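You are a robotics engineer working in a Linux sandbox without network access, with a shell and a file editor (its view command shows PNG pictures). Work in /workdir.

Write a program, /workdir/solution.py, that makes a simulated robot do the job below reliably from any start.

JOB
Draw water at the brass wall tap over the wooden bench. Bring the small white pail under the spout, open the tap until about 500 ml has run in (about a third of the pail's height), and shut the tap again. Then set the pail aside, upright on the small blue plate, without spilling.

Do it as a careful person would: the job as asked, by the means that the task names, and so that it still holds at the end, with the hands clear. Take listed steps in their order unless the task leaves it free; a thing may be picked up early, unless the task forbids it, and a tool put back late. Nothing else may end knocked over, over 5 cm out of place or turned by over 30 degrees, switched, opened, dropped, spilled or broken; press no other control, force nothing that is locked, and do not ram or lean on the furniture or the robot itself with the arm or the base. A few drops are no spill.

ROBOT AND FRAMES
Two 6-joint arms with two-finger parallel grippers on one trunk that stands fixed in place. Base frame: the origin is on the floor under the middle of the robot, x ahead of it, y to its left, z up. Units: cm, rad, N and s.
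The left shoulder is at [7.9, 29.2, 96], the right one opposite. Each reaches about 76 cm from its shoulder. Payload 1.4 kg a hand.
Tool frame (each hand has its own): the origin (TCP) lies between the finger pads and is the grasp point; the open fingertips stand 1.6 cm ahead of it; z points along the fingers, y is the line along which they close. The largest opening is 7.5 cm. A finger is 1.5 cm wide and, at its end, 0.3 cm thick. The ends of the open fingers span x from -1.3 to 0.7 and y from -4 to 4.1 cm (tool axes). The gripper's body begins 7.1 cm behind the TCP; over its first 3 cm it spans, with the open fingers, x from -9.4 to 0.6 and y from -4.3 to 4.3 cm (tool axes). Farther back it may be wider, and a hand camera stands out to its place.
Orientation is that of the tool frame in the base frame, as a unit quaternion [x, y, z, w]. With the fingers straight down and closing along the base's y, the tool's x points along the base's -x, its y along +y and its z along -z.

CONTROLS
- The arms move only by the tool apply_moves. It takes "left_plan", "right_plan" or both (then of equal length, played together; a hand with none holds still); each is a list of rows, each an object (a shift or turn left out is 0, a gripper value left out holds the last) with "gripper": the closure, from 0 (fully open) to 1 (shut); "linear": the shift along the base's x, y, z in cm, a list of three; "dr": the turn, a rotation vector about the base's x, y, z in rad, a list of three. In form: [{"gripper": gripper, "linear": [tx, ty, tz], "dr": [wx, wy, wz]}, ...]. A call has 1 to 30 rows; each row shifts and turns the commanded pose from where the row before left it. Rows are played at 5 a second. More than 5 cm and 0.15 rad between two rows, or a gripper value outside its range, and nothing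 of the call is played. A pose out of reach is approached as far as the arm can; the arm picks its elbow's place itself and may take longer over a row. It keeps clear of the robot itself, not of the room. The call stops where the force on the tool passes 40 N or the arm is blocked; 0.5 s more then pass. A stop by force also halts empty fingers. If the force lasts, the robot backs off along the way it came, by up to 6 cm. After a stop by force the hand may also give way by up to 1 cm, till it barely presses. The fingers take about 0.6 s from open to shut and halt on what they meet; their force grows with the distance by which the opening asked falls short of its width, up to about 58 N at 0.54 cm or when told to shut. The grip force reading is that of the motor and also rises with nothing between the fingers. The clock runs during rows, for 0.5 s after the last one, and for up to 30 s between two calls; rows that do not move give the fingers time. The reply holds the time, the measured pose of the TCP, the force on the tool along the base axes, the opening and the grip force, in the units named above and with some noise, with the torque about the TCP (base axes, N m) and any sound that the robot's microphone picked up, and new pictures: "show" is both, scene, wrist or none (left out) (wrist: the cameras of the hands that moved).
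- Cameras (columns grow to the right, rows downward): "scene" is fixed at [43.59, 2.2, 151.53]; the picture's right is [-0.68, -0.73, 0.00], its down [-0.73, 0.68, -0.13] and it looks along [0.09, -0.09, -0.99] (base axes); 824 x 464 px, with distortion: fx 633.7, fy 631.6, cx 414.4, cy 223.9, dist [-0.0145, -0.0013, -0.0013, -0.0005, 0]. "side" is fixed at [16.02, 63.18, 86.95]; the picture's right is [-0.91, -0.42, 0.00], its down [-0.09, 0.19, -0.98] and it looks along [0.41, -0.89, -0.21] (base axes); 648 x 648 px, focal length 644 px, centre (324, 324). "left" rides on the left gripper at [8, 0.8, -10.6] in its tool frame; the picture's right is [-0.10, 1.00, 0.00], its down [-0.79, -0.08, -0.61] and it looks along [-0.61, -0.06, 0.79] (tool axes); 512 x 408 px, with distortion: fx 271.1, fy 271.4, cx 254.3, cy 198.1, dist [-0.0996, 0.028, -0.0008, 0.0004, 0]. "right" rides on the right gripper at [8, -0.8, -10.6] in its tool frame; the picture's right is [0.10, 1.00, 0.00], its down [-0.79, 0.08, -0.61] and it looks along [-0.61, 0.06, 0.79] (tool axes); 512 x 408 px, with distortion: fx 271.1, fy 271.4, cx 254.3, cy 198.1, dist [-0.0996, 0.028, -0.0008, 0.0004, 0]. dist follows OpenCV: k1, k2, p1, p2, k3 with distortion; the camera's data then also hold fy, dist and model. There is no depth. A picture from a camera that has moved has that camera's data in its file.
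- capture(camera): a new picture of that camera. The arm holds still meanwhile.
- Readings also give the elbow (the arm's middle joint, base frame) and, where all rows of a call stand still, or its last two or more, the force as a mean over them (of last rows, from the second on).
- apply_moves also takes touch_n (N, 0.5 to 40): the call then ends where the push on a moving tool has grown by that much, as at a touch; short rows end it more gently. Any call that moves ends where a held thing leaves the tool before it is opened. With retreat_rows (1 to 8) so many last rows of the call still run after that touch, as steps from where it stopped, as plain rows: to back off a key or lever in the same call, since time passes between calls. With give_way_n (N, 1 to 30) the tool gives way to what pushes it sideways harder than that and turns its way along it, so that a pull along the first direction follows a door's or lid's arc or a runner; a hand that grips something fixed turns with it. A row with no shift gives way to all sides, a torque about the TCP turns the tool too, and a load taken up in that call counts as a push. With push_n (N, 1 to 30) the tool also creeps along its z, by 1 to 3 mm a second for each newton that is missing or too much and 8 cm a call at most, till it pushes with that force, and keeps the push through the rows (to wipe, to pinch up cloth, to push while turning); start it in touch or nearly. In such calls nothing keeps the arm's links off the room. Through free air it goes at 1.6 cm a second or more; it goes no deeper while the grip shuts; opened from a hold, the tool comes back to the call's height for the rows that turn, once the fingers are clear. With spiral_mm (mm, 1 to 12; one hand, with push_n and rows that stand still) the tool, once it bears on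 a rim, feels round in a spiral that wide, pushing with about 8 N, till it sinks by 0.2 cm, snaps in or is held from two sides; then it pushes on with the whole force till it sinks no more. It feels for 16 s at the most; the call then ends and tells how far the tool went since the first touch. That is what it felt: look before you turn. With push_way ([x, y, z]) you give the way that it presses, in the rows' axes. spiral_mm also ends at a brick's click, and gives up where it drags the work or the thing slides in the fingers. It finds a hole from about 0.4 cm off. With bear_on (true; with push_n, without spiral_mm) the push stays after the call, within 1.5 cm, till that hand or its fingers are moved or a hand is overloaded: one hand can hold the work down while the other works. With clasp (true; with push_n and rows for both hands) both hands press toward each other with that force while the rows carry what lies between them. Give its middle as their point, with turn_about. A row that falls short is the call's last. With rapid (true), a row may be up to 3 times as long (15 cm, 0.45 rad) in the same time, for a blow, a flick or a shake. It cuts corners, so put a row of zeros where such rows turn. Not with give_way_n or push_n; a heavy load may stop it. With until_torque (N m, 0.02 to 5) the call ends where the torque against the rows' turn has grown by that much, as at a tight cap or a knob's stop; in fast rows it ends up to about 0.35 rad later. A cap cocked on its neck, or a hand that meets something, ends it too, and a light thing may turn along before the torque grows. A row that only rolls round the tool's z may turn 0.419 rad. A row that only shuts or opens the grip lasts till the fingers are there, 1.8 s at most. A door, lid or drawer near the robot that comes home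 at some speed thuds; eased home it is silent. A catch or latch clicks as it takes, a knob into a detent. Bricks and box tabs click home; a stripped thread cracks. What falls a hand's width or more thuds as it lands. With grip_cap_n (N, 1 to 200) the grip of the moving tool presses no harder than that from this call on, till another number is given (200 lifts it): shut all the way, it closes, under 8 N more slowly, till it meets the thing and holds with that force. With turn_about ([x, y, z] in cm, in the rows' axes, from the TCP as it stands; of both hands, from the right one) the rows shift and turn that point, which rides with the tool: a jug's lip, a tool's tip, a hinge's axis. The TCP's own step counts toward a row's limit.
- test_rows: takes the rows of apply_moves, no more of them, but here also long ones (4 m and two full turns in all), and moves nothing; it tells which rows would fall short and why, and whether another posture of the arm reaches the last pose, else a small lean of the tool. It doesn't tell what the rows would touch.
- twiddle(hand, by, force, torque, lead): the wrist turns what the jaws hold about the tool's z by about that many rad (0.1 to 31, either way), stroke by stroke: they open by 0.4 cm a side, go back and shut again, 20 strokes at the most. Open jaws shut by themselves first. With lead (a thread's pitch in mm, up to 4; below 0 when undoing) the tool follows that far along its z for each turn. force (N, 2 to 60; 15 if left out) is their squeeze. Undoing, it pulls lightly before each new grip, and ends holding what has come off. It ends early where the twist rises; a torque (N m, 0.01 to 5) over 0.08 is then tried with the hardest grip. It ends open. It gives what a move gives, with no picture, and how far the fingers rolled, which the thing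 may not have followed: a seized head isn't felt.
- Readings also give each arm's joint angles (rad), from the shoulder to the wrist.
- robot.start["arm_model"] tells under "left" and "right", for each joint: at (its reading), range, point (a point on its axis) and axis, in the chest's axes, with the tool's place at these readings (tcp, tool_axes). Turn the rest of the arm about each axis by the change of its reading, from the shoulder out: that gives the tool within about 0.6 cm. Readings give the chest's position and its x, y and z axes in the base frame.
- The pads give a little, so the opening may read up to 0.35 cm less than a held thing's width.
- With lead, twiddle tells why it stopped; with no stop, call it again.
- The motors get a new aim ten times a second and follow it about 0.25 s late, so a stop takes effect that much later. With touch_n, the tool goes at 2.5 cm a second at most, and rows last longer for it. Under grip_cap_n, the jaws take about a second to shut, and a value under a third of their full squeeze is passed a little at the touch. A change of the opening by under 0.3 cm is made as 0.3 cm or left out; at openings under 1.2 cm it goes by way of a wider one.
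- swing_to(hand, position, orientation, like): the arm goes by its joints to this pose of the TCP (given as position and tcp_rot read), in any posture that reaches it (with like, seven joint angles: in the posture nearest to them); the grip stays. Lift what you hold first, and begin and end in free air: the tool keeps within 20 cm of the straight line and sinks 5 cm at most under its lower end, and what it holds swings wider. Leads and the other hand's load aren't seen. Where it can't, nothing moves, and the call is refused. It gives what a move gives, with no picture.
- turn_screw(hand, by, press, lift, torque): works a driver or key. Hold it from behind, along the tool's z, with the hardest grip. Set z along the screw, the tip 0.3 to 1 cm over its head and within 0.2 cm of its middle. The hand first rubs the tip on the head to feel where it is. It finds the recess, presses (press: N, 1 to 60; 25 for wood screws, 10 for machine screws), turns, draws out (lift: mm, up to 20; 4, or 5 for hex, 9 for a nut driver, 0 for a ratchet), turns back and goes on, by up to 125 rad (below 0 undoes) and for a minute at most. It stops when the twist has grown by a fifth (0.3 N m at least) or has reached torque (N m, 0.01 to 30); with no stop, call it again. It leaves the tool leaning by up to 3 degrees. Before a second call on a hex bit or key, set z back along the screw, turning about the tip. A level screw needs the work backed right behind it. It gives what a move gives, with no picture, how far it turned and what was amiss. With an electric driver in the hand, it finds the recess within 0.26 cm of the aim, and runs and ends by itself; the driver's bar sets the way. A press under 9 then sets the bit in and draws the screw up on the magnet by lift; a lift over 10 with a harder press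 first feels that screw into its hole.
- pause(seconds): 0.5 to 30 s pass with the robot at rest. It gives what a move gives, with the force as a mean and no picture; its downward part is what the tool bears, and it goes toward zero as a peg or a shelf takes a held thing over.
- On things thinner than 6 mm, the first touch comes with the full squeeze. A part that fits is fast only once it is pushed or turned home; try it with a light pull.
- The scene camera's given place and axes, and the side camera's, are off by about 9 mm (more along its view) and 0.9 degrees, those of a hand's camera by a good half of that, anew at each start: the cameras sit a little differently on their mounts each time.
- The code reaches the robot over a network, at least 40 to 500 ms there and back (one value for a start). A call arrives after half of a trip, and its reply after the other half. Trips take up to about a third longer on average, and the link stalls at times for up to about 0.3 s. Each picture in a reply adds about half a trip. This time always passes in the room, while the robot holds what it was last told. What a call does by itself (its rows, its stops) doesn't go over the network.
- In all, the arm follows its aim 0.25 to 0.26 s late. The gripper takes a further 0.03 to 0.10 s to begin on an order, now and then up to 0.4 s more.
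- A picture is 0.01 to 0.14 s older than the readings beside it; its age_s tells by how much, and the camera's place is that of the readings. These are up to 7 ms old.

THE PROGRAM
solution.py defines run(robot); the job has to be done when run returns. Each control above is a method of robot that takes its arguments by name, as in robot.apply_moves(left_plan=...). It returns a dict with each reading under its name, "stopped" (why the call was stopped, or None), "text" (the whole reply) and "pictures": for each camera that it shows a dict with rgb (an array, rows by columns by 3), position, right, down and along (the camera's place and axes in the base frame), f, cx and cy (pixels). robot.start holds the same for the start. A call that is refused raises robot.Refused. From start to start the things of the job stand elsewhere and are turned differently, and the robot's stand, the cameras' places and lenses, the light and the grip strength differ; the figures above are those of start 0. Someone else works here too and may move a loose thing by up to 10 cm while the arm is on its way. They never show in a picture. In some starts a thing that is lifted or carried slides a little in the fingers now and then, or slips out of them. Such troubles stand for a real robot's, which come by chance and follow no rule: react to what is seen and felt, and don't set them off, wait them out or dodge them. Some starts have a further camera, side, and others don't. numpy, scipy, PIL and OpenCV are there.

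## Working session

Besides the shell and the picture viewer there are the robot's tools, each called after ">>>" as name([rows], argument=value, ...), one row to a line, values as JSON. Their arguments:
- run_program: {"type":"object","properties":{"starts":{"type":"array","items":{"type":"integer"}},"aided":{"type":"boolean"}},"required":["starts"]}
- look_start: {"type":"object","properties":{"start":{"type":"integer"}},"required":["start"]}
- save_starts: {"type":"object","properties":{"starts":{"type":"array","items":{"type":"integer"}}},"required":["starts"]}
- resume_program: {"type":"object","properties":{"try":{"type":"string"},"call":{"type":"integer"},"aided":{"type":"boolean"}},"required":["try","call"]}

Start 0 reads:
clock: 0.0
left_position: [36.15, 15.97, 90.76]
left_tcp_rot: [0.001, 1.0, 0.002, 0.002]
left_ft_force: [0.5, 0.0, -0.1]
left_moment: [0.02, -0.03, -0.04]
left_grip_width: 7.51
left_finger_force: 0.1
left_joint angles: [0.387, 0.412, 0.0, 1.613, 1.114, 1.574, 0.387]
left_elbow: [17.71, 25.2, 120.18]
right_position: [30.75, -12.87, 97.74]
right_tcp_rot: [0.001, 1.0, 0.004, 0.0]
right_ft_force: [0.1, -0.7, -0.3]
right_moment: [0.02, -0.02, -0.02]
right_grip_width: 7.51
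right_finger_force: 0.0
right_joint angles: [0.529, 0.248, 0.0, 1.555, 1.333, 1.564, 0.529]
right_elbow: [13.29, -25.69, 121.62]
chest position: [-0.0, -0.01, 96.0]
chest axes: [[1.0, -0.0002, 0.0], [0.0002, 1.0, 0.0], [0.0, 0.0, 1.0]]
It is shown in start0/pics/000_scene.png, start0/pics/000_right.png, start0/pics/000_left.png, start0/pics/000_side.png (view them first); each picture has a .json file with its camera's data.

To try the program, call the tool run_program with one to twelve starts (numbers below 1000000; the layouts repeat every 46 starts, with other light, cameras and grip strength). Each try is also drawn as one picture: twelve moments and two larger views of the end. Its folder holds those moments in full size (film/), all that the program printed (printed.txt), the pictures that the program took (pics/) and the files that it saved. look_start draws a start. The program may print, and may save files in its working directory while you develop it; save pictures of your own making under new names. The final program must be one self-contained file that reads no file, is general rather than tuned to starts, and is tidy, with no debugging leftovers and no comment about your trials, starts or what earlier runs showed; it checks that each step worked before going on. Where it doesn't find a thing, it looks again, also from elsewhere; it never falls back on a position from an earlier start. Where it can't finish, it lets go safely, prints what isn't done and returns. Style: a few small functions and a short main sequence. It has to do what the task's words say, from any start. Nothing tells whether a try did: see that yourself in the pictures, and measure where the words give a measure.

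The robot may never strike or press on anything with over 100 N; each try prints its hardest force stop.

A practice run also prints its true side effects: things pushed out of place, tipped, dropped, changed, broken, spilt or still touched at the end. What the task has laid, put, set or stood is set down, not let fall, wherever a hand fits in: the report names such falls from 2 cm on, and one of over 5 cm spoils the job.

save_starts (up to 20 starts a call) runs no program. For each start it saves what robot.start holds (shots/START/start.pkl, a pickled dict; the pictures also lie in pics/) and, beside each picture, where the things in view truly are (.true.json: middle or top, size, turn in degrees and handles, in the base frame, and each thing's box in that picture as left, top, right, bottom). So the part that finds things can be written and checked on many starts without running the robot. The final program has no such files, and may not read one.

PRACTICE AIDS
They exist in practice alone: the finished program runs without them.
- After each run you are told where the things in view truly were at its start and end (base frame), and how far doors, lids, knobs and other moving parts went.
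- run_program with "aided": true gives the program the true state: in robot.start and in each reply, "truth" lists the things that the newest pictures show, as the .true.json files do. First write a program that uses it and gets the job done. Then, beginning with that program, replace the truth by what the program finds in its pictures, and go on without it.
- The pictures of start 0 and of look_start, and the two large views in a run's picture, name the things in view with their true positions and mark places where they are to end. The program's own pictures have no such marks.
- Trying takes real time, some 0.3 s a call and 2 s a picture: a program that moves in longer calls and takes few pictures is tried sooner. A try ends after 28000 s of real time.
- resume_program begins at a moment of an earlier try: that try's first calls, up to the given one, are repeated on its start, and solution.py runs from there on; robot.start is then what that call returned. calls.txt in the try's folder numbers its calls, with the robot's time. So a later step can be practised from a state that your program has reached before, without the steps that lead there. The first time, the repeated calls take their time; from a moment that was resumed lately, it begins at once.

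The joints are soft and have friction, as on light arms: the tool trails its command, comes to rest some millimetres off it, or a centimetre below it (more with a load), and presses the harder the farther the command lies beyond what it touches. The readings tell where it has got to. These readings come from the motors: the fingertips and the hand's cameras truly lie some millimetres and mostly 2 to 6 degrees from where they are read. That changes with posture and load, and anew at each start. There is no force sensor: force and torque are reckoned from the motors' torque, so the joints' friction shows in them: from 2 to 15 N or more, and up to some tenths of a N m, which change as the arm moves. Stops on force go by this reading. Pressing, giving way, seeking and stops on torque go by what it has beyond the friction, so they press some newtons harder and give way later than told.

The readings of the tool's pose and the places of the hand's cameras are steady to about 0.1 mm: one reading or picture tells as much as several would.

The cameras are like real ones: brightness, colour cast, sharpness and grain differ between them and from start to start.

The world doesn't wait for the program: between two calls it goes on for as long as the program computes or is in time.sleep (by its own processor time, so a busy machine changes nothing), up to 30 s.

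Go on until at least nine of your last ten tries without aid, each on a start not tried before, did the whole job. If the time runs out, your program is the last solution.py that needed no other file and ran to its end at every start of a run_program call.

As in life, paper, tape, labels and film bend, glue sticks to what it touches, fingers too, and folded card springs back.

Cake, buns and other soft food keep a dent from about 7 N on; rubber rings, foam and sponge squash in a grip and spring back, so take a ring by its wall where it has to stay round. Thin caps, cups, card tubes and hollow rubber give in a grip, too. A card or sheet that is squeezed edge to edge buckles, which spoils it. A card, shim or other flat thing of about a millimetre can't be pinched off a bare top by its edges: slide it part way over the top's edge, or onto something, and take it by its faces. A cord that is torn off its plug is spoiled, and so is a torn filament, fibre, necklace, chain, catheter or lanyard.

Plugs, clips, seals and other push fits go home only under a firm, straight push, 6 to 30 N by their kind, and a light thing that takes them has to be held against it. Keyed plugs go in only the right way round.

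```bash
cd /workdir; ls -laR . | head -50; for f in start0/pics/*.json; do echo $f; cat $f; echo; done; nproc; free -g; python3 -c "import cv2, numpy, scipy; print(cv2.__version__, numpy.__version__, scipy.__version__)"
```

```text
.:
total 16
drwxr-xr-x  4 agent agent 4096 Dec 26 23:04 .
drwxr-xr-x 22 root  root  4096 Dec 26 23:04 ..
drwxr-xr-x  2 agent agent 4096 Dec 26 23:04 pics
drwxr-xr-x  3 agent agent 4096 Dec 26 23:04 start0

./pics:
total 8
drwxr-xr-x 2 agent agent 4096 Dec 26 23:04 .
drwxr-xr-x 4 agent agent 4096 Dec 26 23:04 ..

./start0:
total 12
drwxr-xr-x 3 agent agent 4096 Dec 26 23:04 .
drwxr-xr-x 4 agent agent 4096 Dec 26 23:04 ..
drwxr-xr-x 2 agent agent 4096 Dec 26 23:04 pics

./start0/pics:
total 1532
drwxr-xr-x 2 agent agent   4096 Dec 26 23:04 .
drwxr-xr-x 3 agent agent   4096 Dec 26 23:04 ..
-rw-r--r-- 1 agent agent    274 Jan  1  1970 000_left.json
-rw-r--r-- 1 agent agent 283370 Jan  1  1970 000_left.png
-rw-r--r-- 1 agent agent    272 Jan  1  1970 000_right.json
-rw-r--r-- 1 agent agent 285745 Jan  1  1970 000_right.png
-rw-r--r-- 1 agent agent    275 Jan  1  1970 000_scene.json
-rw-r--r-- 1 agent agent 504543 Jan  1  1970 000_scene.png
-rw-r--r-- 1 agent agent    194 Jan  1  1970 000_side.json
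-rw-r--r-- 1 agent agent 461015 Jan  1  1970 000_side.png
start0/pics/000_left.json
{"position": [28.18, 16.66, 101.35], "right": [0.0994, 0.995, 0.0016], "down": [0.7852, -0.0794, 0.6142], "along": [0.6113, -0.0598, -0.7891], "f": 271.1, "cx": 254.3, "cy": 198.1, "fy": 271.4, "dist": [-0.0996, 0.028, -0.0008, 0.0004, 0], "model": "radial", "age_s": 0.041}
start0/pics/000_right.json
{"position": [22.8, -13.66, 108.3], "right": [-0.0947, 0.9954, 0.0063], "down": [0.7866, 0.0708, 0.6135], "along": [0.6103, 0.063, -0.7897], "f": 271.1, "cx": 254.3, "cy": 198.1, "fy": 271.4, "dist": [-0.0996, 0.028, -0.0008, 0.0004, 0], "model": "radial", "age_s": 0.049}
start0/pics/000_scene.json
{"position": [43.59, 2.2, 151.53], "right": [-0.682, -0.7313, 0.0], "down": [-0.7256, 0.6766, -0.1254], "along": [0.0917, -0.0855, -0.9921], "f": 633.7, "cx": 414.4, "cy": 223.9, "fy": 631.6, "dist": [-0.0145, -0.0013, -0.0013, -0.0005, 0], "model": "radial", "age_s": 0.101}
start0/pics/000_side.json
{"position": [16.02, 63.18, 86.95], "right": [-0.9097, -0.4152, 0.0], "down": [-0.0861, 0.1885, -0.9783], "along": [0.4062, -0.89, -0.2072], "f": 644.0, "cx": 324.0, "cy": 324.0, "age_s": 0.115}
2
               total        used        free      shared  buff/cache   available
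Mem:               3           0           3           0           0           3
Swap:              0           0           0
4.12.0 2.3.5 1.16.1
```

View /workdir/start0/pics/000_scene.png

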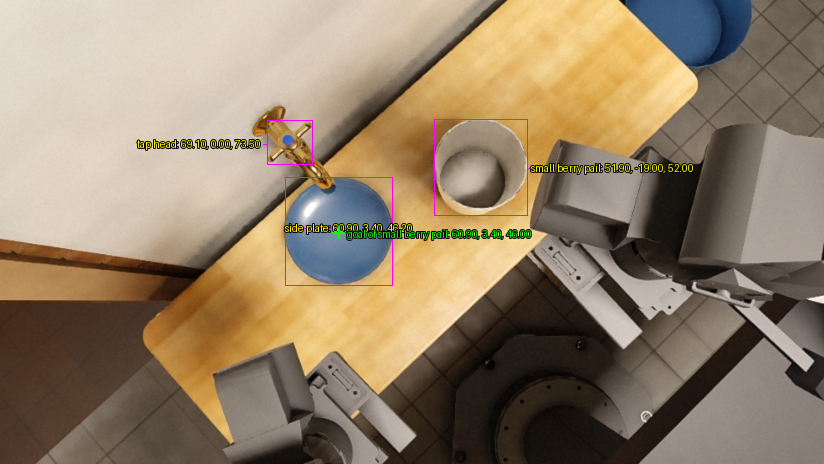

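View /workdir/start0/pics/000_side.png

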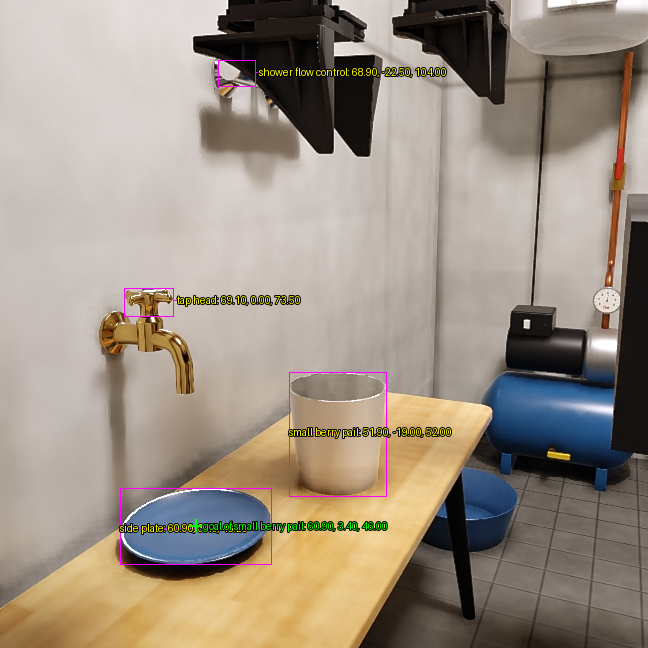

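View /workdir/start0/pics/000_left.png

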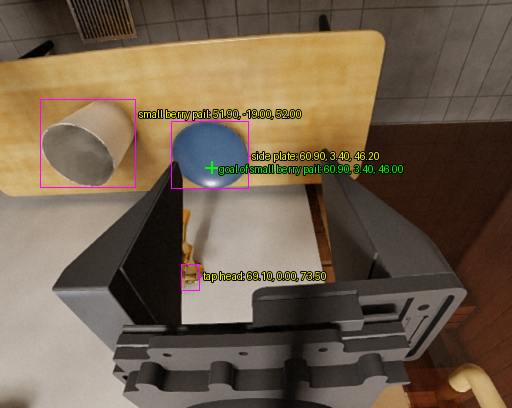

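View /workdir/start0/pics/000_right.png

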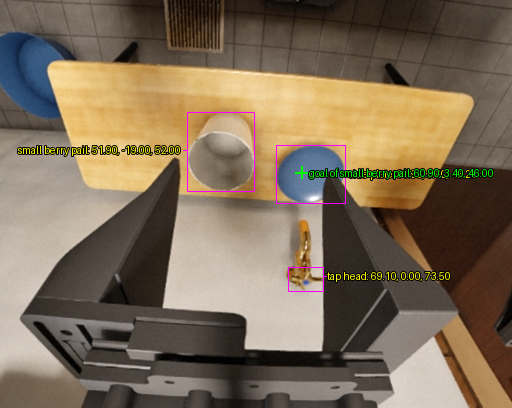

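>>> save_starts(starts=[0,1,2,3,4,5,6,7,8,9,10,11,12,13,14,15,16,17,18,19])

```text
shots/0: start.pkl, pics/000_scene.true.json, pics/000_right.true.json, pics/000_left.true.json, pics/000_side.true.json
shots/1: start.pkl, pics/000_scene.true.json, pics/000_right.true.json, pics/000_left.true.json, pics/000_side.true.json
shots/2: start.pkl, pics/000_scene.true.json, pics/000_right.true.json, pics/000_left.true.json, pics/000_side.true.json
shots/3: start.pkl, pics/000_scene.true.json, pics/000_right.true.json, pics/000_left.true.json, pics/000_side.true.json
shots/4: start.pkl, pics/000_scene.true.json, pics/000_right.true.json, pics/000_left.true.json, pics/000_side.true.json
shots/5: start.pkl, pics/000_scene.true.json, pics/000_right.true.json, pics/000_left.true.json, pics/000_side.true.json
shots/6: start.pkl, pics/000_scene.true.json, pics/000_right.true.json, pics/000_left.true.json, pics/000_side.true.json
shots/7: start.pkl, pics/000_scene.true.json, pics/000_right.true.json, pics/000_left.true.json, pics/000_side.true.json
shots/8: start.pkl, pics/000_scene.true.json, pics/000_right.true.json, pics/000_left.true.json, pics/000_side.true.json
shots/9: start.pkl, pics/000_scene.true.json, pics/000_right.true.json, pics/000_left.true.json, pics/000_side.true.json
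shots/10: start.pkl, pics/000_scene.true.json, pics/000_right.true.json, pics/000_left.true.json, pics/000_side.true.json
shots/11: start.pkl, pics/000_scene.true.json, pics/000_right.true.json, pics/000_left.true.json, pics/000_side.true.json
shots/12: start.pkl, pics/000_scene.true.json, pics/000_right.true.json, pics/000_left.true.json, pics/000_side.true.json
shots/13: start.pkl, pics/000_scene.true.json, pics/000_right.true.json, pics/000_left.true.json, pics/000_side.true.json
shots/14: start.pkl, pics/000_scene.true.json, pics/000_right.true.json, pics/000_left.true.json, pics/000_side.true.json
shots/15: start.pkl, pics/000_scene.true.json, pics/000_right.true.json, pics/000_left.true.json, pics/000_side.true.json
shots/16: start.pkl, pics/000_scene.true.json, pics/000_right.true.json, pics/000_left.true.json, pics/000_side.true.json
shots/17: start.pkl, pics/000_scene.true.json, pics/000_right.true.json, pics/000_left.true.json, pics/000_side.true.json
shots/18: start.pkl, pics/000_scene.true.json, pics/000_right.true.json, pics/000_left.true.json, pics/000_side.true.json
shots/19: start.pkl, pics/000_scene.true.json, pics/000_right.true.json, pics/000_left.true.json, pics/000_side.true.json
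```

```bash
cd /workdir; ls shots/0 shots/0/pics; cat shots/0/pics/*.true.json; python3 -c "
import pickle
s=pickle.load(open('shots/0/start.pkl','rb'))
for k,v in s.items():
    if k=='pictures':
        for c,p in v.items(): print(c,{a:(b if a!='rgb' else b.shape) for a,b in p.items()})
    else: print(k,':',v)
"
```

```text
shots/0:
pics
start.pkl

shots/0/pics:
000_left.json
000_left.png
000_left.true.json
000_right.json
000_right.png
000_right.true.json
000_scene.json
000_scene.png
000_scene.true.json
000_side.json
000_side.png
000_side.true.json
{"time_s": 0.0, "things": [{"name": "small berry pail", "centre": [51.9, -19.0, 52.0], "size": [14.0, 14.0, 14.0], "yaw": 141.0, "tilt": 0, "foot_top_z": [45.0, 59.0], "box": [40, 99, 135, 187]}, {"name": "side plate", "centre": [60.9, 3.4, 46.2], "size": [18.0, 17.1, 2.4], "yaw": 71.0, "tilt": 0, "foot_top_z": [45.0, 47.3], "box": [171, 121, 248, 188]}, {"name": "shower flow control", "centre": [68.9, -22.5, 104.0], "handles": [[68.9, -21.9, 104.0]], "moves": "turns", "axis": [0.0, -1.0, 0.0], "pivot": [68.9, -25.0, 104.0], "now": 0.0, "shut_open": [0.0, 90.0]}, {"name": "tap head", "centre": [69.1, 0.0, 73.5], "handles": [[69.1, 0.0, 73.8]], "moves": "turns", "axis": [0.0, 0.0, 1.0], "pivot": [69.1, 0.0, 71.5], "now": 0.0, "shut_open": [0.0, 85.0], "box": [181, 264, 199, 290]}]}{"time_s": 0.0, "things": [{"name": "small berry pail", "centre": [51.9, -19.0, 52.0], "size": [14.0, 14.0, 14.0], "yaw": 141.0, "tilt": 0, "foot_top_z": [45.0, 59.0], "box": [187, 112, 254, 191]}, {"name": "side plate", "centre": [60.9, 3.4, 46.2], "size": [18.0, 17.1, 2.4], "yaw": 71.0, "tilt": 0, "foot_top_z": [45.0, 47.3], "box": [276, 145, 345, 203]}, {"name": "shower flow control", "centre": [68.9, -22.5, 104.0], "handles": [[68.9, -21.9, 104.0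]], "moves": "turns", "axis": [0.0, -1.0, 0.0], "pivot": [68.9, -25.0, 104.0], "now": 0.0, "shut_open": [0.0, 90.0]}, {"name": "tap head", "centre": [69.1, 0.0, 73.5], "handles": [[69.1, 0.0, 73.8]], "moves": "turns", "axis": [0.0, 0.0, 1.0], "pivot": [69.1, 0.0, 71.5], "now": 0.0, "shut_open": [0.0, 85.0], "box": [288, 267, 323, 291]}]}{"time_s": 0.0, "things": [{"name": "small berry pail", "centre": [51.9, -19.0, 52.0], "size": [14.0, 14.0, 14.0], "yaw": 141.0, "tilt": 0, "foot_top_z": [45.0, 59.0], "box": [434, 119, 527, 215]}, {"name": "side plate", "centre": [60.9, 3.4, 46.2], "size": [18.0, 17.1, 2.4], "yaw": 71.0, "tilt": 0, "foot_top_z": [45.0, 47.3], "box": [285, 177, 392, 285]}, {"name": "shower flow control", "centre": [68.9, -22.5, 104.0], "handles": [[68.9, -21.9, 104.0]], "moves": "turns", "axis": [0.0, -1.0, 0.0], "pivot": [68.9, -25.0, 104.0], "now": 0.0, "shut_open": [0.0, 90.0]}, {"name": "tap head", "centre": [69.1, 0.0, 73.5], "handles": [[69.1, 0.0, 73.8]], "moves": "turns", "axis": [0.0, 0.0, 1.0], "pivot": [69.1, 0.0, 71.5], "now": 0.0, "shut_open": [0.0, 85.0], "box": [267, 120, 312, 164]}]}{"time_s": 0.0, "things": [{"name": "small berry pail", "centre": [51.9, -19.0, 52.0], "size": [14.0, 14.0, 14.0], "yaw": 141.0, "tilt": 0, "foot_top_z": [45.0, 59.0], "box": [289, 372, 386, 496]}, {"name": "side plate", "centre": [60.9, 3.4, 46.2], "size": [18.0, 17.1, 2.4], "yaw": 71.0, "tilt": 0, "foot_top_z": [45.0, 47.3], "box": [120, 488, 271, 564]}, {"name": "shower flow control", "centre": [68.9, -22.5, 104.0], "handles": [[68.9, -21.9, 104.0]], "moves": "turns", "axis": [0.0, -1.0, 0.0], "pivot": [68.9, -25.0, 104.0], "now": 0.0, "shut_open": [0.0, 90.0], "box": [218, 60, 255, 86]}, {"name": "tap head", "centre": [69.1, 0.0, 73.5], "handles": [[69.1, 0.0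, 73.8]], "moves": "turns", "axis": [0.0, 0.0, 1.0], "pivot": [69.1, 0.0, 71.5], "now": 0.0, "shut_open": [0.0, 85.0], "box": [124, 288, 173, 316]}]}stopped : None
text : clock: 0.0
left_position: [36.15, 15.97, 90.76]
left_tcp_rot: [0.001, 1.0, 0.002, 0.002]
left_ft_force: [0.5, 0.0, -0.1]
left_moment: [0.02, -0.03, -0.04]
left_grip_width: 7.51
left_finger_force: 0.1
left_joint angles: [0.387, 0.412, 0.0, 1.613, 1.114, 1.574, 0.387]
left_elbow: [17.71, 25.2, 120.18]
right_position: [30.75, -12.87, 97.74]
right_tcp_rot: [0.001, 1.0, 0.004, 0.0]
right_ft_force: [0.1, -0.7, -0.3]
right_moment: [0.02, -0.02, -0.02]
right_grip_width: 7.51
right_finger_force: 0.0
right_joint angles: [0.529, 0.248, 0.0, 1.555, 1.333, 1.564, 0.529]
right_elbow: [13.29, -25.69, 121.62]
chest position: [-0.0, -0.01, 96.0]
chest axes: [[1.0, -0.0002, 0.0], [0.0002, 1.0, 0.0], [0.0, 0.0, 1.0]]
clock : 0.0
left_position : [36.15, 15.97, 90.76]
left_tcp_rot : [0.001, 1.0, 0.002, 0.002]
left_ft_force : [0.5, 0.0, -0.1]
left_moment : [0.02, -0.03, -0.04]
left_grip_width : 7.51
left_finger_force : 0.1
left_joint angles : [0.387, 0.412, 0.0, 1.613, 1.114, 1.574, 0.387]
left_elbow : [17.71, 25.2, 120.18]
right_position : [30.75, -12.87, 97.74]
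right_tcp_rot : [0.001, 1.0, 0.004, 0.0]
right_ft_force : [0.1, -0.7, -0.3]
right_moment : [0.02, -0.02, -0.02]
right_grip_width : 7.51
right_finger_force : 0.0
right_joint angles : [0.529, 0.248, 0.0, 1.555, 1.333, 1.564, 0.529]
right_elbow : [13.29, -25.69, 121.62]
chest position : [-0.0, -0.01, 96.0]
chest axes : [[1.0, -0.0002, 0.0], [0.0002, 1.0, 0.0], [0.0, 0.0, 1.0]]
scene {'position': array([ 43.59,   2.2 , 151.53]), 'right': array([-0.682 , -0.7313,  0.    ]), 'down': array([-0.7256,  0.6766, -0.1254]), 'along': array([ 0.0917, -0.0855, -0.9921]), 'f': 633.7, 'cx': 414.4, 'cy': 223.9, 'fy': 631.6, 'dist': array([-0.0145, -0.0013, -0.0013, -0.0005,  0.    ]), 'model': 'radial', 'age_s': 0.101, 'rgb': (464, 824, 3)}
right {'position': array([ 22.8 , -13.66, 108.3 ]), 'right': array([-0.0947,  0.9954,  0.0063]), 'down': array([0.7866, 0.0708, 0.6135]), 'along': array([ 0.6103,  0.063 , -0.7897]), 'f': 271.1, 'cx': 254.3, 'cy': 198.1, 'fy': 271.4, 'dist': array([-0.0996,  0.028 , -0.0008,  0.0004,  0.    ]), 'model': 'radial', 'age_s': 0.049, 'rgb': (408, 512, 3)}
left {'position': array([ 28.18,  16.66, 101.35]), 'right': array([0.0994, 0.995 , 0.0016]), 'down': array([ 0.7852, -0.0794,  0.6142]), 'along': array([ 0.6113, -0.0598, -0.7891]), 'f': 271.1, 'cx': 254.3, 'cy': 198.1, 'fy': 271.4, 'dist': array([-0.0996,  0.028 , -0.0008,  0.0004,  0.    ]), 'model': 'radial', 'age_s': 0.041, 'rgb': (408, 512, 3)}
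side {'position': array([16.02, 63.18, 86.95]), 'right': array([-0.9097, -0.4152,  0.    ]), 'down': array([-0.0861,  0.1885, -0.9783]), 'along': array([ 0.4062, -0.89  , -0.2072]), 'f': 644.0, 'cx': 324.0, 'cy': 324.0, 'age_s': 0.115, 'rgb': (648, 648, 3)}
arm_model : {'left': {'at': [0.38764, 0.41277, 0.0, 1.61321, 1.11439, 1.57499, 0.38694], 'range': [[-2.58309, 3.01942], [-1.53589, 2.05949], [0.0, 0.0], [0.03491, 3.05433], [-1.53589, 1.53589], [0.03491, 3.10669], [-2.05949, 2.05949]], 'point': [[6.0, 30.0, -4.09], [7.85, 29.24, 0.0], [7.85, 29.24, 0.0], [17.65, 25.24, 24.18], [40.47, 15.93, 18.8], [44.14, 14.43, 11.41], [40.49, 15.94, 7.87]], 'axis': [[0.0, 0.0, -1.0], [0.378, 0.9258, 0.0], [0.0, 0.0, 0.0], [0.378, 0.9258, 0.0], [0.378, 0.9258, 0.0], [0.9258, -0.378, 0.0013], [-0.0027, -0.0034, 1.0]], 'slides': [False, False, False, False, False, False, False], 'tcp': [36.13, 15.98, -5.24], 'tool_axes': [[-1.0, 0.0007, -0.0027], [0.0007, 1.0, 0.0034], [0.0027, 0.0034, -1.0]]}, 'right': {'at': [0.52796, 0.24819, 0.0, 1.55579, 1.33256, 1.56382, 0.52936], 'range': [[-2.58309, 3.01942], [-1.53589, 2.05949], [0.0, 0.0], [0.03491, 3.05433], [-1.53589, 1.53589], [0.03491, 3.10669], [-2.05949, 2.05949]], 'point': [[6.0, -30.0, -4.09], [7.73, -28.99, 0.0], [7.73, -28.99, 0.0], [13.33, -25.72, 25.59], [35.12, -13.01, 25.76], [38.56, -11.01, 18.38], [35.15, -12.97, 14.83]], 'axis': [[0.0, 0.0, 1.0], [-0.5038, 0.8638, 0.0], [0.0, 0.0, 0.0], [-0.5038, 0.8638, 0.0], [-0.5038, 0.8638, 0.0], [-0.8638, -0.5038, -0.0049], [0.0007, 0.0084, -1.0]], 'slides': [False, False, False, False, False, False, False], 'tcp': [30.76, -12.85, 1.73], 'tool_axes': [[-1.0, 0.0013, -0.0007], [0.0013, 1.0, 0.0084], [0.0007, 0.0084, -1.0]]}}
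```

>>> save_starts(starts=[20,21,22,23,24,25,26,27,28,29,30,31,32,33,34,35,36,37,38,39])

```text
shots/20: start.pkl, pics/000_scene.true.json, pics/000_right.true.json, pics/000_left.true.json, pics/000_side.true.json
shots/21: start.pkl, pics/000_scene.true.json, pics/000_right.true.json, pics/000_left.true.json, pics/000_side.true.json
shots/22: start.pkl, pics/000_scene.true.json, pics/000_right.true.json, pics/000_left.true.json, pics/000_side.true.json
shots/23: start.pkl, pics/000_scene.true.json, pics/000_right.true.json, pics/000_left.true.json, pics/000_side.true.json
shots/24: start.pkl, pics/000_scene.true.json, pics/000_right.true.json, pics/000_left.true.json, pics/000_side.true.json
shots/25: start.pkl, pics/000_scene.true.json, pics/000_right.true.json, pics/000_left.true.json, pics/000_side.true.json
shots/26: start.pkl, pics/000_scene.true.json, pics/000_right.true.json, pics/000_left.true.json, pics/000_side.true.json
shots/27: start.pkl, pics/000_scene.true.json, pics/000_right.true.json, pics/000_left.true.json, pics/000_side.true.json
shots/28: start.pkl, pics/000_scene.true.json, pics/000_right.true.json, pics/000_left.true.json, pics/000_side.true.json
shots/29: start.pkl, pics/000_scene.true.json, pics/000_right.true.json, pics/000_left.true.json, pics/000_side.true.json
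shots/30: start.pkl, pics/000_scene.true.json, pics/000_right.true.json, pics/000_left.true.json, pics/000_side.true.json
shots/31: start.pkl, pics/000_scene.true.json, pics/000_right.true.json, pics/000_left.true.json, pics/000_side.true.json
shots/32: start.pkl, pics/000_scene.true.json, pics/000_right.true.json, pics/000_left.true.json, pics/000_side.true.json
shots/33: start.pkl, pics/000_scene.true.json, pics/000_right.true.json, pics/000_left.true.json, pics/000_side.true.json
shots/34: start.pkl, pics/000_scene.true.json, pics/000_right.true.json, pics/000_left.true.json, pics/000_side.true.json
shots/35: start.pkl, pics/000_scene.true.json, pics/000_right.true.json, pics/000_left.true.json, pics/000_side.true.json
shots/36: start.pkl, pics/000_scene.true.json, pics/000_right.true.json, pics/000_left.true.json, pics/000_side.true.json
shots/37: start.pkl, pics/000_scene.true.json, pics/000_right.true.json, pics/000_left.true.json, pics/000_side.true.json
shots/38: start.pkl, pics/000_scene.true.json, pics/000_right.true.json, pics/000_left.true.json, pics/000_side.true.json
shots/39: start.pkl, pics/000_scene.true.json, pics/000_right.true.json, pics/000_left.true.json, pics/000_side.true.json
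```

```bash
cd /workdir; cat > lay.py <<'E'
import pickle,json,glob,numpy as np,os
for i in sorted(int(d) for d in os.listdir('shots')):
    s=pickle.load(open(f'shots/{i}/start.pkl','rb'))
    th={}
    for f in glob.glob(f'shots/{i}/pics/*.true.json'):
        for t in json.load(open(f))['things']: th[t['name']]=t
    o=f'{i:3d} '
    for n in th:
        t=th[n]
        if 'pail' in n: o+=f"pail {t['centre']} {t['size']} "
    for n in th:
        t=th[n]
        if 'plate' in n: o+=f"plate {t['centre']} {t['size']} "
    t=th.get('tap head')
    if t:o+=f"tap {t['centre']} {t['shut_open']} "
    o+=str([n for n in th if n not in('small berry pail','side plate','tap head')])
    print(o)
    print('      ',list(s['pictures']),s['pictures']['scene']['position'],s['pictures']['scene']['along'],s['pictures']['scene']['f'],s['left_position'],s['right_position'],s['chest position'])
E
python3 lay.py
cat > mont.py <<'E'
import cv2,numpy as np,sys
def mont(files,out,cols=4,w=412):
    ims=[]
    for f in files:
        im=cv2.imread(f) if isinstance(f,str) else f
        if im is None: im=np.zeros((10,10,3),np.uint8)
        h=int(im.shape[0]*w/im.shape[1]); im=cv2.resize(im,(w,h),interpolation=cv2.INTER_AREA if w<im.shape[1] else cv2.INTER_CUBIC)
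        if isinstance(f,str): cv2.putText(im,f[-34:],(3,12),0,0.4,(0,255,0),1)
        ims.append(im)
    H=max(i.shape[0] for i in ims)
    ims=[np.pad(i,((0,H-i.shape[0]),(0,0),(0,0))) for i in ims]
    while len(ims)%cols: ims.append(ims[0]*0)
    cv2.imwrite(out,np.vstack([np.hstack(ims[i:i+cols]) for i in range(0,len(ims),cols)]))
if __name__=='__main__':
    mont(sys.argv[4:],sys.argv[1],int(sys.argv[2]),int(sys.argv[3]))
E
mkdir -p v; python3 mont.py v/sc0.png 4 412 $(for i in $(seq 0 19); do echo shots/$i/pics/000_scene.png; done);  python3 mont.py v/sc1.png 4 412 $(for i in $(seq 20 39); do echo shots/$i/pics/000_scene.png; done)
```

```text
  0 pail [51.9, -19.0, 52.0] [14.0, 14.0, 14.0] plate [60.9, 3.4, 46.2] [18.0, 17.1, 2.4] tap [69.1, 0.0, 73.5] [0.0, 85.0] ['shower flow control']
       ['scene', 'right', 'left', 'side'] [ 43.59   2.2  151.53] [ 0.0917 -0.0855 -0.9921] 633.7 [36.15, 15.97, 90.76] [30.75, -12.87, 97.74] [-0.0, -0.01, 96.0]
  1 pail [42.1, -13.6, 52.0] [14.0, 14.0, 14.0] plate [43.0, 21.5, 46.2] [18.0, 17.1, 2.4] tap [59.1, 0.0, 73.5] [0.0, 85.0] ['shower flow control']
       ['scene', 'right', 'left', 'side'] [ 19.44   8.66 154.5 ] [ 0.2689 -0.1035 -0.9576] 501.5 [35.1, 18.03, 92.61] [31.44, -10.99, 98.2] [0.01, -0.01, 96.0]
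  2 pail [45.6, -20.1, 52.0] [14.0, 14.0, 14.0] plate [42.6, 4.6, 46.2] [18.0, 17.1, 2.4] tap [59.1, -5.0, 73.5] [0.0, 85.0] ['shower flow control']
       ['scene', 'right', 'left', 'side'] [ 14.61   8.85 147.56] [ 0.3198 -0.2308 -0.919 ] 506.6 [31.88, 9.28, 94.21] [32.29, -22.63, 92.16] [-0.01, 0.0, 95.99]
  3 pail [44.9, -15.1, 52.0] [14.0, 14.0, 14.0] plate [44.1, 4.1, 46.2] [18.0, 17.1, 2.4] tap [69.1, 0.0, 73.5] [0.0, 85.0] []
       ['scene', 'right', 'left', 'side'] [ 34.28  14.73 152.31] [ 0.152  -0.2168 -0.9643] 623.1 [40.11, 18.02, 91.39] [28.93, -16.55, 99.76] [0.0, -0.01, 96.0]
  4 pail [58.1, -20.8, 52.0] [14.0, 14.0, 14.0] plate [58.5, 7.9, 46.2] [18.0, 17.1, 2.4] tap [69.1, 0.0, 73.5] [0.0, 85.0] ['shower flow control']
       ['scene', 'right', 'left', 'side'] [ 61.53 -20.26 149.95] [-0.0799  0.1651 -0.983 ] 588.5 [39.33, 18.82, 91.32] [34.46, -19.03, 96.09] [0.02, -0.02, 96.0]
  5 pail [39.8, -26.3, 52.0] [14.0, 14.0, 14.0] plate [54.9, 3.2, 46.2] [18.0, 17.1, 2.4] tap [64.1, 0.0, 73.5] [0.0, 85.0] ['shower flow control']
       ['scene', 'right', 'left', 'side'] [ 20.4    2.33 151.1 ] [ 0.3286 -0.1471 -0.933 ] 574.9 [31.28, 11.67, 95.11] [33.59, -20.68, 94.27] [0.01, 0.01, 96.0]
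  6 pail [51.3, -20.3, 52.0] [14.0, 14.0, 14.0] plate [47.4, 11.8, 46.2] [18.0, 17.1, 2.4] tap [64.1, 5.0, 73.5] [0.0, 85.0] ['shower flow control', 'shower heat control']
       ['scene', 'right', 'left', 'side'] [ 26.12   2.14 152.93] [ 0.2373 -0.0895 -0.9673] 521.4 [29.55, 15.69, 99.21] [34.93, -18.31, 92.28] [0.0, 0.01, 96.0]
  7 pail [47.3, -28.4, 52.0] [14.0, 14.0, 14.0] plate [37.3, 0.7, 46.2] [18.0, 17.1, 2.4] tap [59.1, 5.0, 73.5] [0.0, 85.0] ['shower flow control', 'shower heat control']
       ['scene', 'right', 'left', 'side'] [ 40.4   15.07 152.6 ] [ 0.0562 -0.2449 -0.9679] 633.7 [36.44, 15.41, 91.26] [30.43, -13.8, 95.88] [0.0, 0.01, 96.0]
  8 pail [43.2, -20.5, 52.0] [14.0, 14.0, 14.0] plate [48.6, 19.8, 46.2] [18.0, 17.1, 2.4] tap [64.1, 5.0, 73.5] [0.0, 85.0] ['shower flow control', 'shower heat control']
       ['scene', 'right', 'left', 'side'] [ 21.57   3.21 155.29] [ 0.3159 -0.0201 -0.9486] 529.5 [37.51, 22.44, 92.23] [35.7, -16.67, 91.69] [0.01, 0.01, 96.01]
  9 pail [41.7, -17.6, 52.0] [14.0, 14.0, 14.0] plate [45.5, 16.4, 46.2] [18.0, 17.1, 2.4] tap [64.1, 5.0, 73.5] [0.0, 85.0] ['shower flow control', 'shower heat control']
       ['scene', 'right', 'left', 'side'] [ -2.71 -16.79 180.43] [ 0.4136  0.1992 -0.8884] 633.7 [30.98, 12.9, 95.93] [36.26, -15.35, 90.06] [-0.01, -0.0, 96.0]
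 10 pail [53.1, -33.3, 52.0] [14.0, 14.0, 14.0] plate [50.4, 5.0, 46.2] [18.0, 17.1, 2.4] tap [64.1, 0.0, 73.5] [0.0, 85.0] ['shower flow control']
       ['scene', 'right', 'left', 'side'] [ 41.79  15.5  151.82] [ 0.0933 -0.2732 -0.9574] 616.2 [26.31, 7.75, 99.7] [35.04, -17.87, 93.77] [0.0, -0.01, 95.98]
 11 pail [38.9, -25.2, 52.0] [14.0, 14.0, 14.0] plate [43.7, -3.1, 46.2] [18.0, 17.1, 2.4] tap [64.1, 0.0, 73.5] [0.0, 85.0] ['shower flow control', 'shower heat control']
       ['scene', 'right', 'left', 'side'] [ 25.72 -14.83 156.08] [ 0.285   0.118  -0.9512] 548.9 [32.86, 6.35, 91.88] [38.85, -26.48, 94.52] [0.0, 0.01, 96.01]
 12 pail [44.9, -7.3, 52.0] [14.0, 14.0, 14.0] plate [43.2, 23.7, 46.2] [18.0, 17.1, 2.4] tap [64.1, 5.0, 73.5] [0.0, 85.0] ['shower flow control']
       ['scene', 'right', 'left', 'side'] [ 54.81  21.98 152.99] [-0.0798 -0.2232 -0.9715] 633.7 [32.72, 21.83, 98.54] [32.69, -5.81, 93.41] [-0.01, -0.01, 95.99]
 13 pail [55.5, -6.3, 52.0] [14.0, 14.0, 14.0] plate [46.4, 22.2, 46.2] [18.0, 17.1, 2.4] ['shower heat control']
       ['scene', 'right', 'left', 'side'] [ 62.41 -10.75 166.32] [-0.1849 -0.0497 -0.9815] 476.9 [34.11, 20.21, 96.0] [27.3, -44.71, 99.95] [-0.01, 0.0, 95.99]
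 14 pail [44.6, -20.7, 52.0] [14.0, 14.0, 14.0] plate [50.0, 8.4, 46.2] [18.0, 17.1, 2.4] tap [64.1, 5.0, 73.5] [0.0, 85.0] ['shower flow control', 'shower heat control']
       ['scene', 'right', 'left', 'side'] [ 34.97  10.89 152.52] [ 0.1277 -0.1551 -0.9796] 633.7 [34.8, 18.79, 92.84] [29.93, -14.79, 96.31] [0.01, 0.01, 96.01]
 15 pail [46.4, -11.5, 52.0] [14.0, 14.0, 14.0] plate [50.6, 23.8, 46.2] [18.0, 17.1, 2.4] ['shower flow control']
       ['scene', 'right', 'left', 'side'] [ 39.75  27.24 189.55] [ 0.0419 -0.1629 -0.9858] 633.7 [30.51, 13.71, 99.09] [30.93, -12.18, 98.09] [-0.0, -0.01, 96.0]
 16 pail [60.9, -20.0, 52.0] [14.0, 14.0, 14.0] plate [46.3, 9.0, 46.2] [18.0, 17.1, 2.4] tap [69.1, 5.0, 73.5] [0.0, 85.0] ['shower flow control', 'shower heat control']
       ['scene', 'right', 'left', 'side'] [ 58.88 -20.46 152.44] [-0.0589  0.2547 -0.9652] 472.1 [26.18, 8.16, 98.81] [37.32, -12.56, 92.5] [0.01, -0.0, 96.0]
 17 pail [46.3, -12.6, 52.0] [14.0, 14.0, 14.0] plate [35.6, 18.8, 46.2] [18.0, 17.1, 2.4] tap [59.1, 5.0, 73.5] [0.0, 85.0] ['shower flow control', 'shower heat control']
       ['scene', 'right', 'left', 'side'] [ -2.03  -3.92 184.4 ] [ 0.3803  0.1026 -0.9192] 633.7 [35.99, 16.33, 91.17] [31.1, -11.96, 95.87] [-0.0, -0.01, 96.0]
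 18 pail [45.8, -17.2, 52.0] [14.0, 14.0, 14.0] plate [52.7, 7.0, 46.2] [18.0, 17.1, 2.4] tap [64.1, 5.0, 73.5] [0.0, 85.0] ['shower flow control']
       ['scene', 'right', 'left', 'side'] [ 43.69   7.49 153.05] [ 0.0486 -0.136  -0.9895] 633.7 [30.16, 14.6, 100.26] [31.15, -11.98, 95.23] [0.0, 0.0, 95.99]
 19 pail [55.8, -29.4, 52.0] [14.0, 14.0, 14.0] plate [50.0, 14.9, 46.2] [18.0, 17.1, 2.4] tap [69.1, 0.0, 73.5] [0.0, 85.0] ['shower heat control']
       ['scene', 'right', 'left', 'side'] [ 18.81 -15.3  162.52] [ 0.3273 -0.0543 -0.9434] 557.1 [35.95, 16.53, 90.3] [25.27, -47.7, 98.52] [0.03, -0.0, 96.0]
 20 pail [47.9, -23.4, 52.0] [14.0, 14.0, 14.0] plate [43.1, 9.1, 46.2] [18.0, 17.1, 2.4] tap [59.1, 0.0, 73.5] [0.0, 85.0] ['shower flow control']
       ['scene', 'right', 'left', 'side'] [ 39.46   2.82 154.61] [ 0.0188 -0.065  -0.9977] 616.0 [36.45, 14.62, 92.62] [29.55, -15.52, 97.91] [-0.01, 0.01, 96.0]
 21 pail [51.3, -10.2, 52.0] [14.0, 14.0, 14.0] plate [45.1, 16.2, 46.2] [18.0, 17.1, 2.4] tap [69.1, 0.0, 73.5] [0.0, 85.0] ['shower flow control']
       ['scene', 'right', 'left', 'side'] [ 57.4    2.21 153.97] [-6.680e-02 -5.000e-04 -9.978e-01] 621.0 [30.49, 14.0, 98.97] [37.16, -12.94, 89.53] [0.01, -0.0, 95.99]
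 22 pail [60.0, -25.3, 52.0] [14.0, 14.0, 14.0] plate [53.5, 6.7, 46.2] [18.0, 17.1, 2.4] ['shower heat control']
       ['scene', 'right', 'left', 'side'] [ 54.13 -12.72 163.48] [-0.1352 -0.0372 -0.9901] 430.8 [30.59, 13.53, 98.32] [30.88, -54.54, 93.0] [0.01, 0.01, 96.0]
 23 pail [48.4, -13.9, 52.0] [14.0, 14.0, 14.0] plate [45.9, 7.6, 46.2] [18.0, 17.1, 2.4] tap [64.1, 0.0, 73.5] [0.0, 85.0] ['shower flow control', 'shower heat control']
       ['scene', 'right', 'left', 'side'] [ 51.29  -9.84 151.69] [-0.0624  0.1088 -0.9921] 633.7 [31.64, 10.76, 96.39] [35.31, -16.95, 95.71] [0.01, -0.01, 95.98]
 24 pail [53.0, -22.4, 52.0] [14.0, 14.0, 14.0] plate [53.7, 3.4, 46.2] [18.0, 17.1, 2.4] tap [64.1, 0.0, 73.5] [0.0, 85.0] ['shower flow control']
       ['scene', 'right', 'left', 'side'] [ 56.69 -20.04 150.71] [-0.0731  0.2293 -0.9706] 514.5 [32.0, 10.01, 92.94] [34.92, -18.34, 91.89] [0.01, -0.03, 96.0]
 25 pail [45.3, -13.2, 52.0] [14.0, 14.0, 14.0] plate [56.6, 19.4, 46.2] [18.0, 17.1, 2.4] ['shower flow control']
       ['scene', 'right', 'left', 'side'] [ 51.96 -27.   148.35] [ 0.044   0.3229 -0.9454] 633.7 [31.25, 11.93, 97.82] [30.52, -13.31, 96.53] [-0.02, 0.0, 96.01]
 26 pail [55.0, -26.1, 52.0] [14.0, 14.0, 14.0] plate [42.2, 3.6, 46.2] [18.0, 17.1, 2.4] tap [64.1, -5.0, 73.5] [0.0, 85.0] ['shower flow control']
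       ['scene', 'right', 'left', 'side'] [ 52.41 -11.77 154.52] [-0.1292  0.0224 -0.9914] 568.5 [32.02, 9.81, 94.5] [34.0, -19.97, 91.59] [-0.0, 0.01, 96.01]
 27 pail [44.6, -24.1, 52.0] [14.0, 14.0, 14.0] plate [43.0, 9.3, 46.2] [18.0, 17.1, 2.4] tap [64.1, 0.0, 73.5] [0.0, 85.0] ['shower flow control']
       ['scene', 'right', 'left', 'side'] [ 20.     3.78 153.89] [ 0.2583 -0.1349 -0.9566] 496.0 [37.23, 13.21, 92.61] [36.18, -15.6, 95.02] [-0.0, 0.02, 96.01]
 28 pail [40.1, -19.6, 52.0] [14.0, 14.0, 14.0] plate [46.3, 1.9, 46.2] [18.0, 17.1, 2.4] tap [64.1, 0.0, 73.5] [0.0, 85.0] ['shower flow control', 'shower heat control']
       ['scene', 'right', 'left', 'side'] [ 55.74 -18.16 152.41] [-0.1715  0.2031 -0.964 ] 615.0 [36.48, 15.11, 92.96] [32.84, -21.75, 98.39] [0.0, 0.01, 96.01]
 29 pail [37.9, -26.2, 52.0] [14.0, 14.0, 14.0] plate [46.5, -1.8, 46.2] [18.0, 17.1, 2.4] tap [59.1, 0.0, 73.5] [0.0, 85.0] ['shower flow control', 'shower heat control']
       ['scene', 'right', 'left', 'side'] [ 19.97 -12.96 153.82] [ 0.2868  0.1685 -0.943 ] 559.6 [26.45, 7.07, 99.12] [33.34, -21.0, 91.32] [0.02, 0.01, 96.02]
 30 pail [35.9, -34.6, 52.0] [14.0, 14.0, 14.0] plate [39.3, -3.9, 46.2] [18.0, 17.1, 2.4] tap [59.1, -5.0, 73.5] [0.0, 85.0] ['shower flow control']
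       ['scene', 'right', 'left', 'side'] [ 23.94  -6.98 154.28] [ 0.2055 -0.0882 -0.9747] 590.1 [27.25, 3.08, 97.89] [34.3, -28.51, 93.13] [-0.0, 0.01, 95.99]
 31 pail [53.9, -11.4, 52.0] [14.0, 14.0, 14.0] plate [51.7, 12.3, 46.2] [18.0, 17.1, 2.4] tap [64.1, 5.0, 73.5] [0.0, 85.0] ['shower flow control']
       ['scene', 'right', 'left', 'side'] [ 21.89  10.59 147.49] [ 0.3609 -0.1355 -0.9227] 543.1 [34.54, 19.44, 96.88] [37.42, -12.16, 89.63] [-0.01, 0.01, 95.99]
 32 pail [45.8, -22.8, 52.0] [14.0, 14.0, 14.0] plate [46.0, 6.0, 46.2] [18.0, 17.1, 2.4] tap [59.1, 0.0, 73.5] [0.0, 85.0] ['shower flow control', 'shower heat control']
       ['scene', 'right', 'left', 'side'] [ 43.74   1.35 153.8 ] [ 0.0063 -0.0939 -0.9956] 633.7 [26.37, 7.41, 97.34] [40.28, -21.35, 91.41] [-0.01, -0.01, 95.99]
 33 pail [45.4, -39.5, 52.0] [14.0, 14.0, 14.0] plate [51.1, 1.8, 46.2] [18.0, 17.1, 2.4] tap [64.1, -5.0, 73.5] [0.0, 85.0] ['shower flow control']
       ['scene', 'right', 'left', 'side'] [ 38.29 -30.67 156.54] [ 0.064   0.1959 -0.9785] 561.7 [32.94, 6.33, 90.58] [30.65, -24.83, 95.97] [-0.01, -0.0, 96.0]
 34 pail [50.3, -22.6, 52.0] [14.0, 14.0, 14.0] plate [47.9, -0.6, 46.2] [18.0, 17.1, 2.4] tap [64.1, -5.0, 73.5] [0.0, 85.0] ['shower flow control', 'shower heat control']
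       ['scene', 'right', 'left', 'side'] [  3.44  -6.49 179.8 ] [ 0.4118  0.0315 -0.9107] 633.7 [31.8, 10.24, 97.03] [37.04, -19.38, 90.43] [0.0, 0.0, 96.0]
 35 pail [48.2, -22.9, 52.0] [14.0, 14.0, 14.0] plate [38.8, 18.9, 46.2] [18.0, 17.1, 2.4] tap [64.1, 0.0, 73.5] [0.0, 85.0] ['shower flow control', 'shower heat control']
       ['scene', 'right', 'left', 'side'] [ 56.96  24.11 152.75] [-0.1117 -0.3036 -0.9462] 633.7 [31.81, 10.29, 98.17] [36.78, -14.18, 90.17] [0.0, 0.01, 96.0]
 36 pail [34.9, -33.6, 52.0] [14.0, 14.0, 14.0] plate [47.3, -3.5, 46.2] [18.0, 17.1, 2.4] tap [59.1, 0.0, 73.5] [0.0, 85.0] ['shower flow control']
       ['scene', 'right', 'left', 'side'] [ 48.46 -26.71 155.94] [-0.0363  0.1624 -0.9861] 553.4 [32.78, 5.68, 92.44] [33.57, -20.58, 93.51] [-0.0, -0.01, 96.02]
 37 pail [49.7, -19.8, 52.0] [14.0, 14.0, 14.0] plate [46.5, 7.1, 46.2] [18.0, 17.1, 2.4] tap [64.1, -5.0, 73.5] [0.0, 85.0] ['shower flow control', 'shower heat control']
       ['scene', 'right', 'left', 'side'] [ 50.75 -16.02 151.61] [-0.0139  0.1491 -0.9887] 633.7 [26.46, 6.94, 99.51] [32.55, -22.22, 95.92] [-0.01, 0.0, 96.0]
 38 pail [38.0, -40.5, 52.0] [14.0, 14.0, 14.0] plate [43.1, 9.0, 46.2] [18.0, 17.1, 2.4] tap [59.1, 0.0, 73.5] [0.0, 85.0] ['shower flow control', 'shower heat control']
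       ['scene', 'right', 'left', 'side'] [ 28.72 -19.99 196.65] [ 0.1126  0.104  -0.9882] 633.7 [32.45, 7.57, 92.21] [37.19, -24.08, 90.69] [-0.02, -0.01, 96.0]
 39 pail [54.0, -23.2, 52.0] [14.0, 14.0, 14.0] plate [41.8, 12.5, 46.2] [18.0, 17.1, 2.4] tap [64.1, 0.0, 73.5] [0.0, 85.0] ['shower flow control']
       ['scene', 'right', 'left', 'side'] [ 57.75  19.25 152.61] [-0.1679 -0.315  -0.9341] 633.7 [31.52, 11.14, 96.14] [34.43, -19.24, 93.04] [0.02, 0.0, 96.0]
```

View /workdir/v/sc0.png

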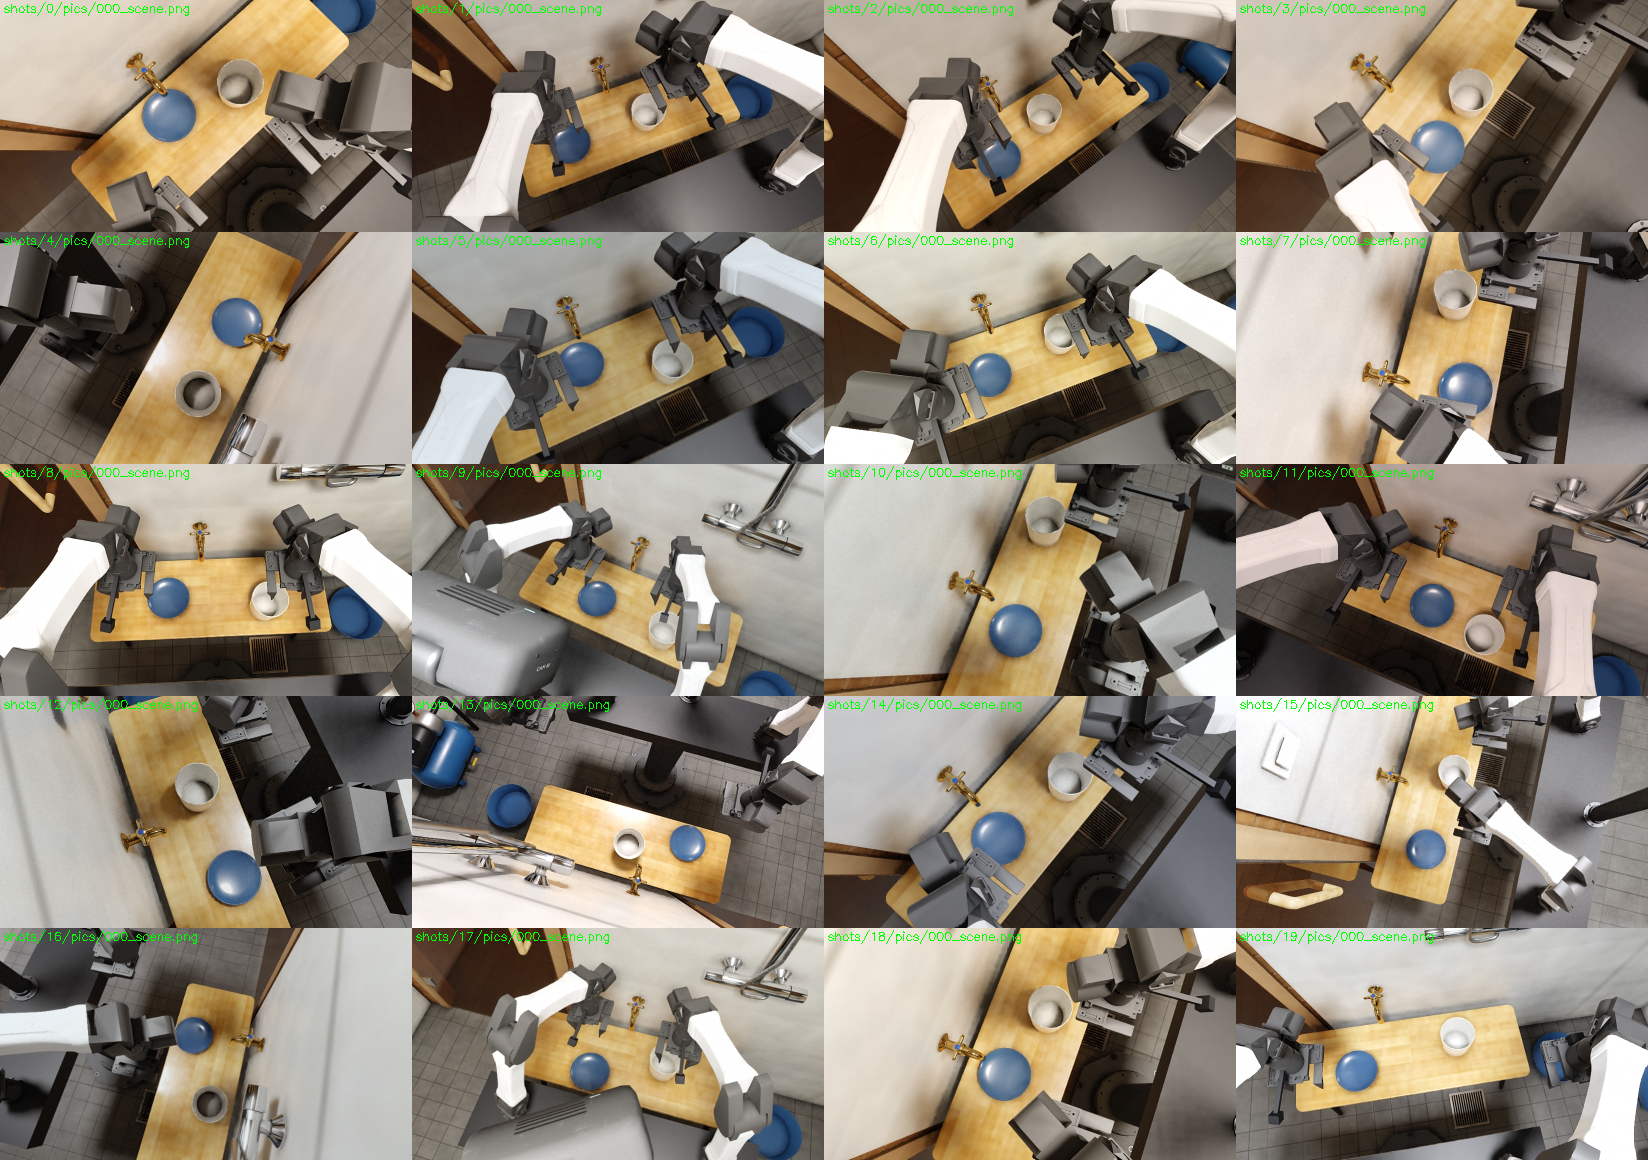

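```bash
cd /workdir; python3 mont.py v/sd0.png 5 324 $(for i in $(seq 0 19); do echo shots/$i/pics/000_side.png; done);  python3 mont.py v/r0.png 5 324 $(for i in $(seq 0 19); do echo shots/$i/pics/000_right.png; done)
```

```text
(no output)
```

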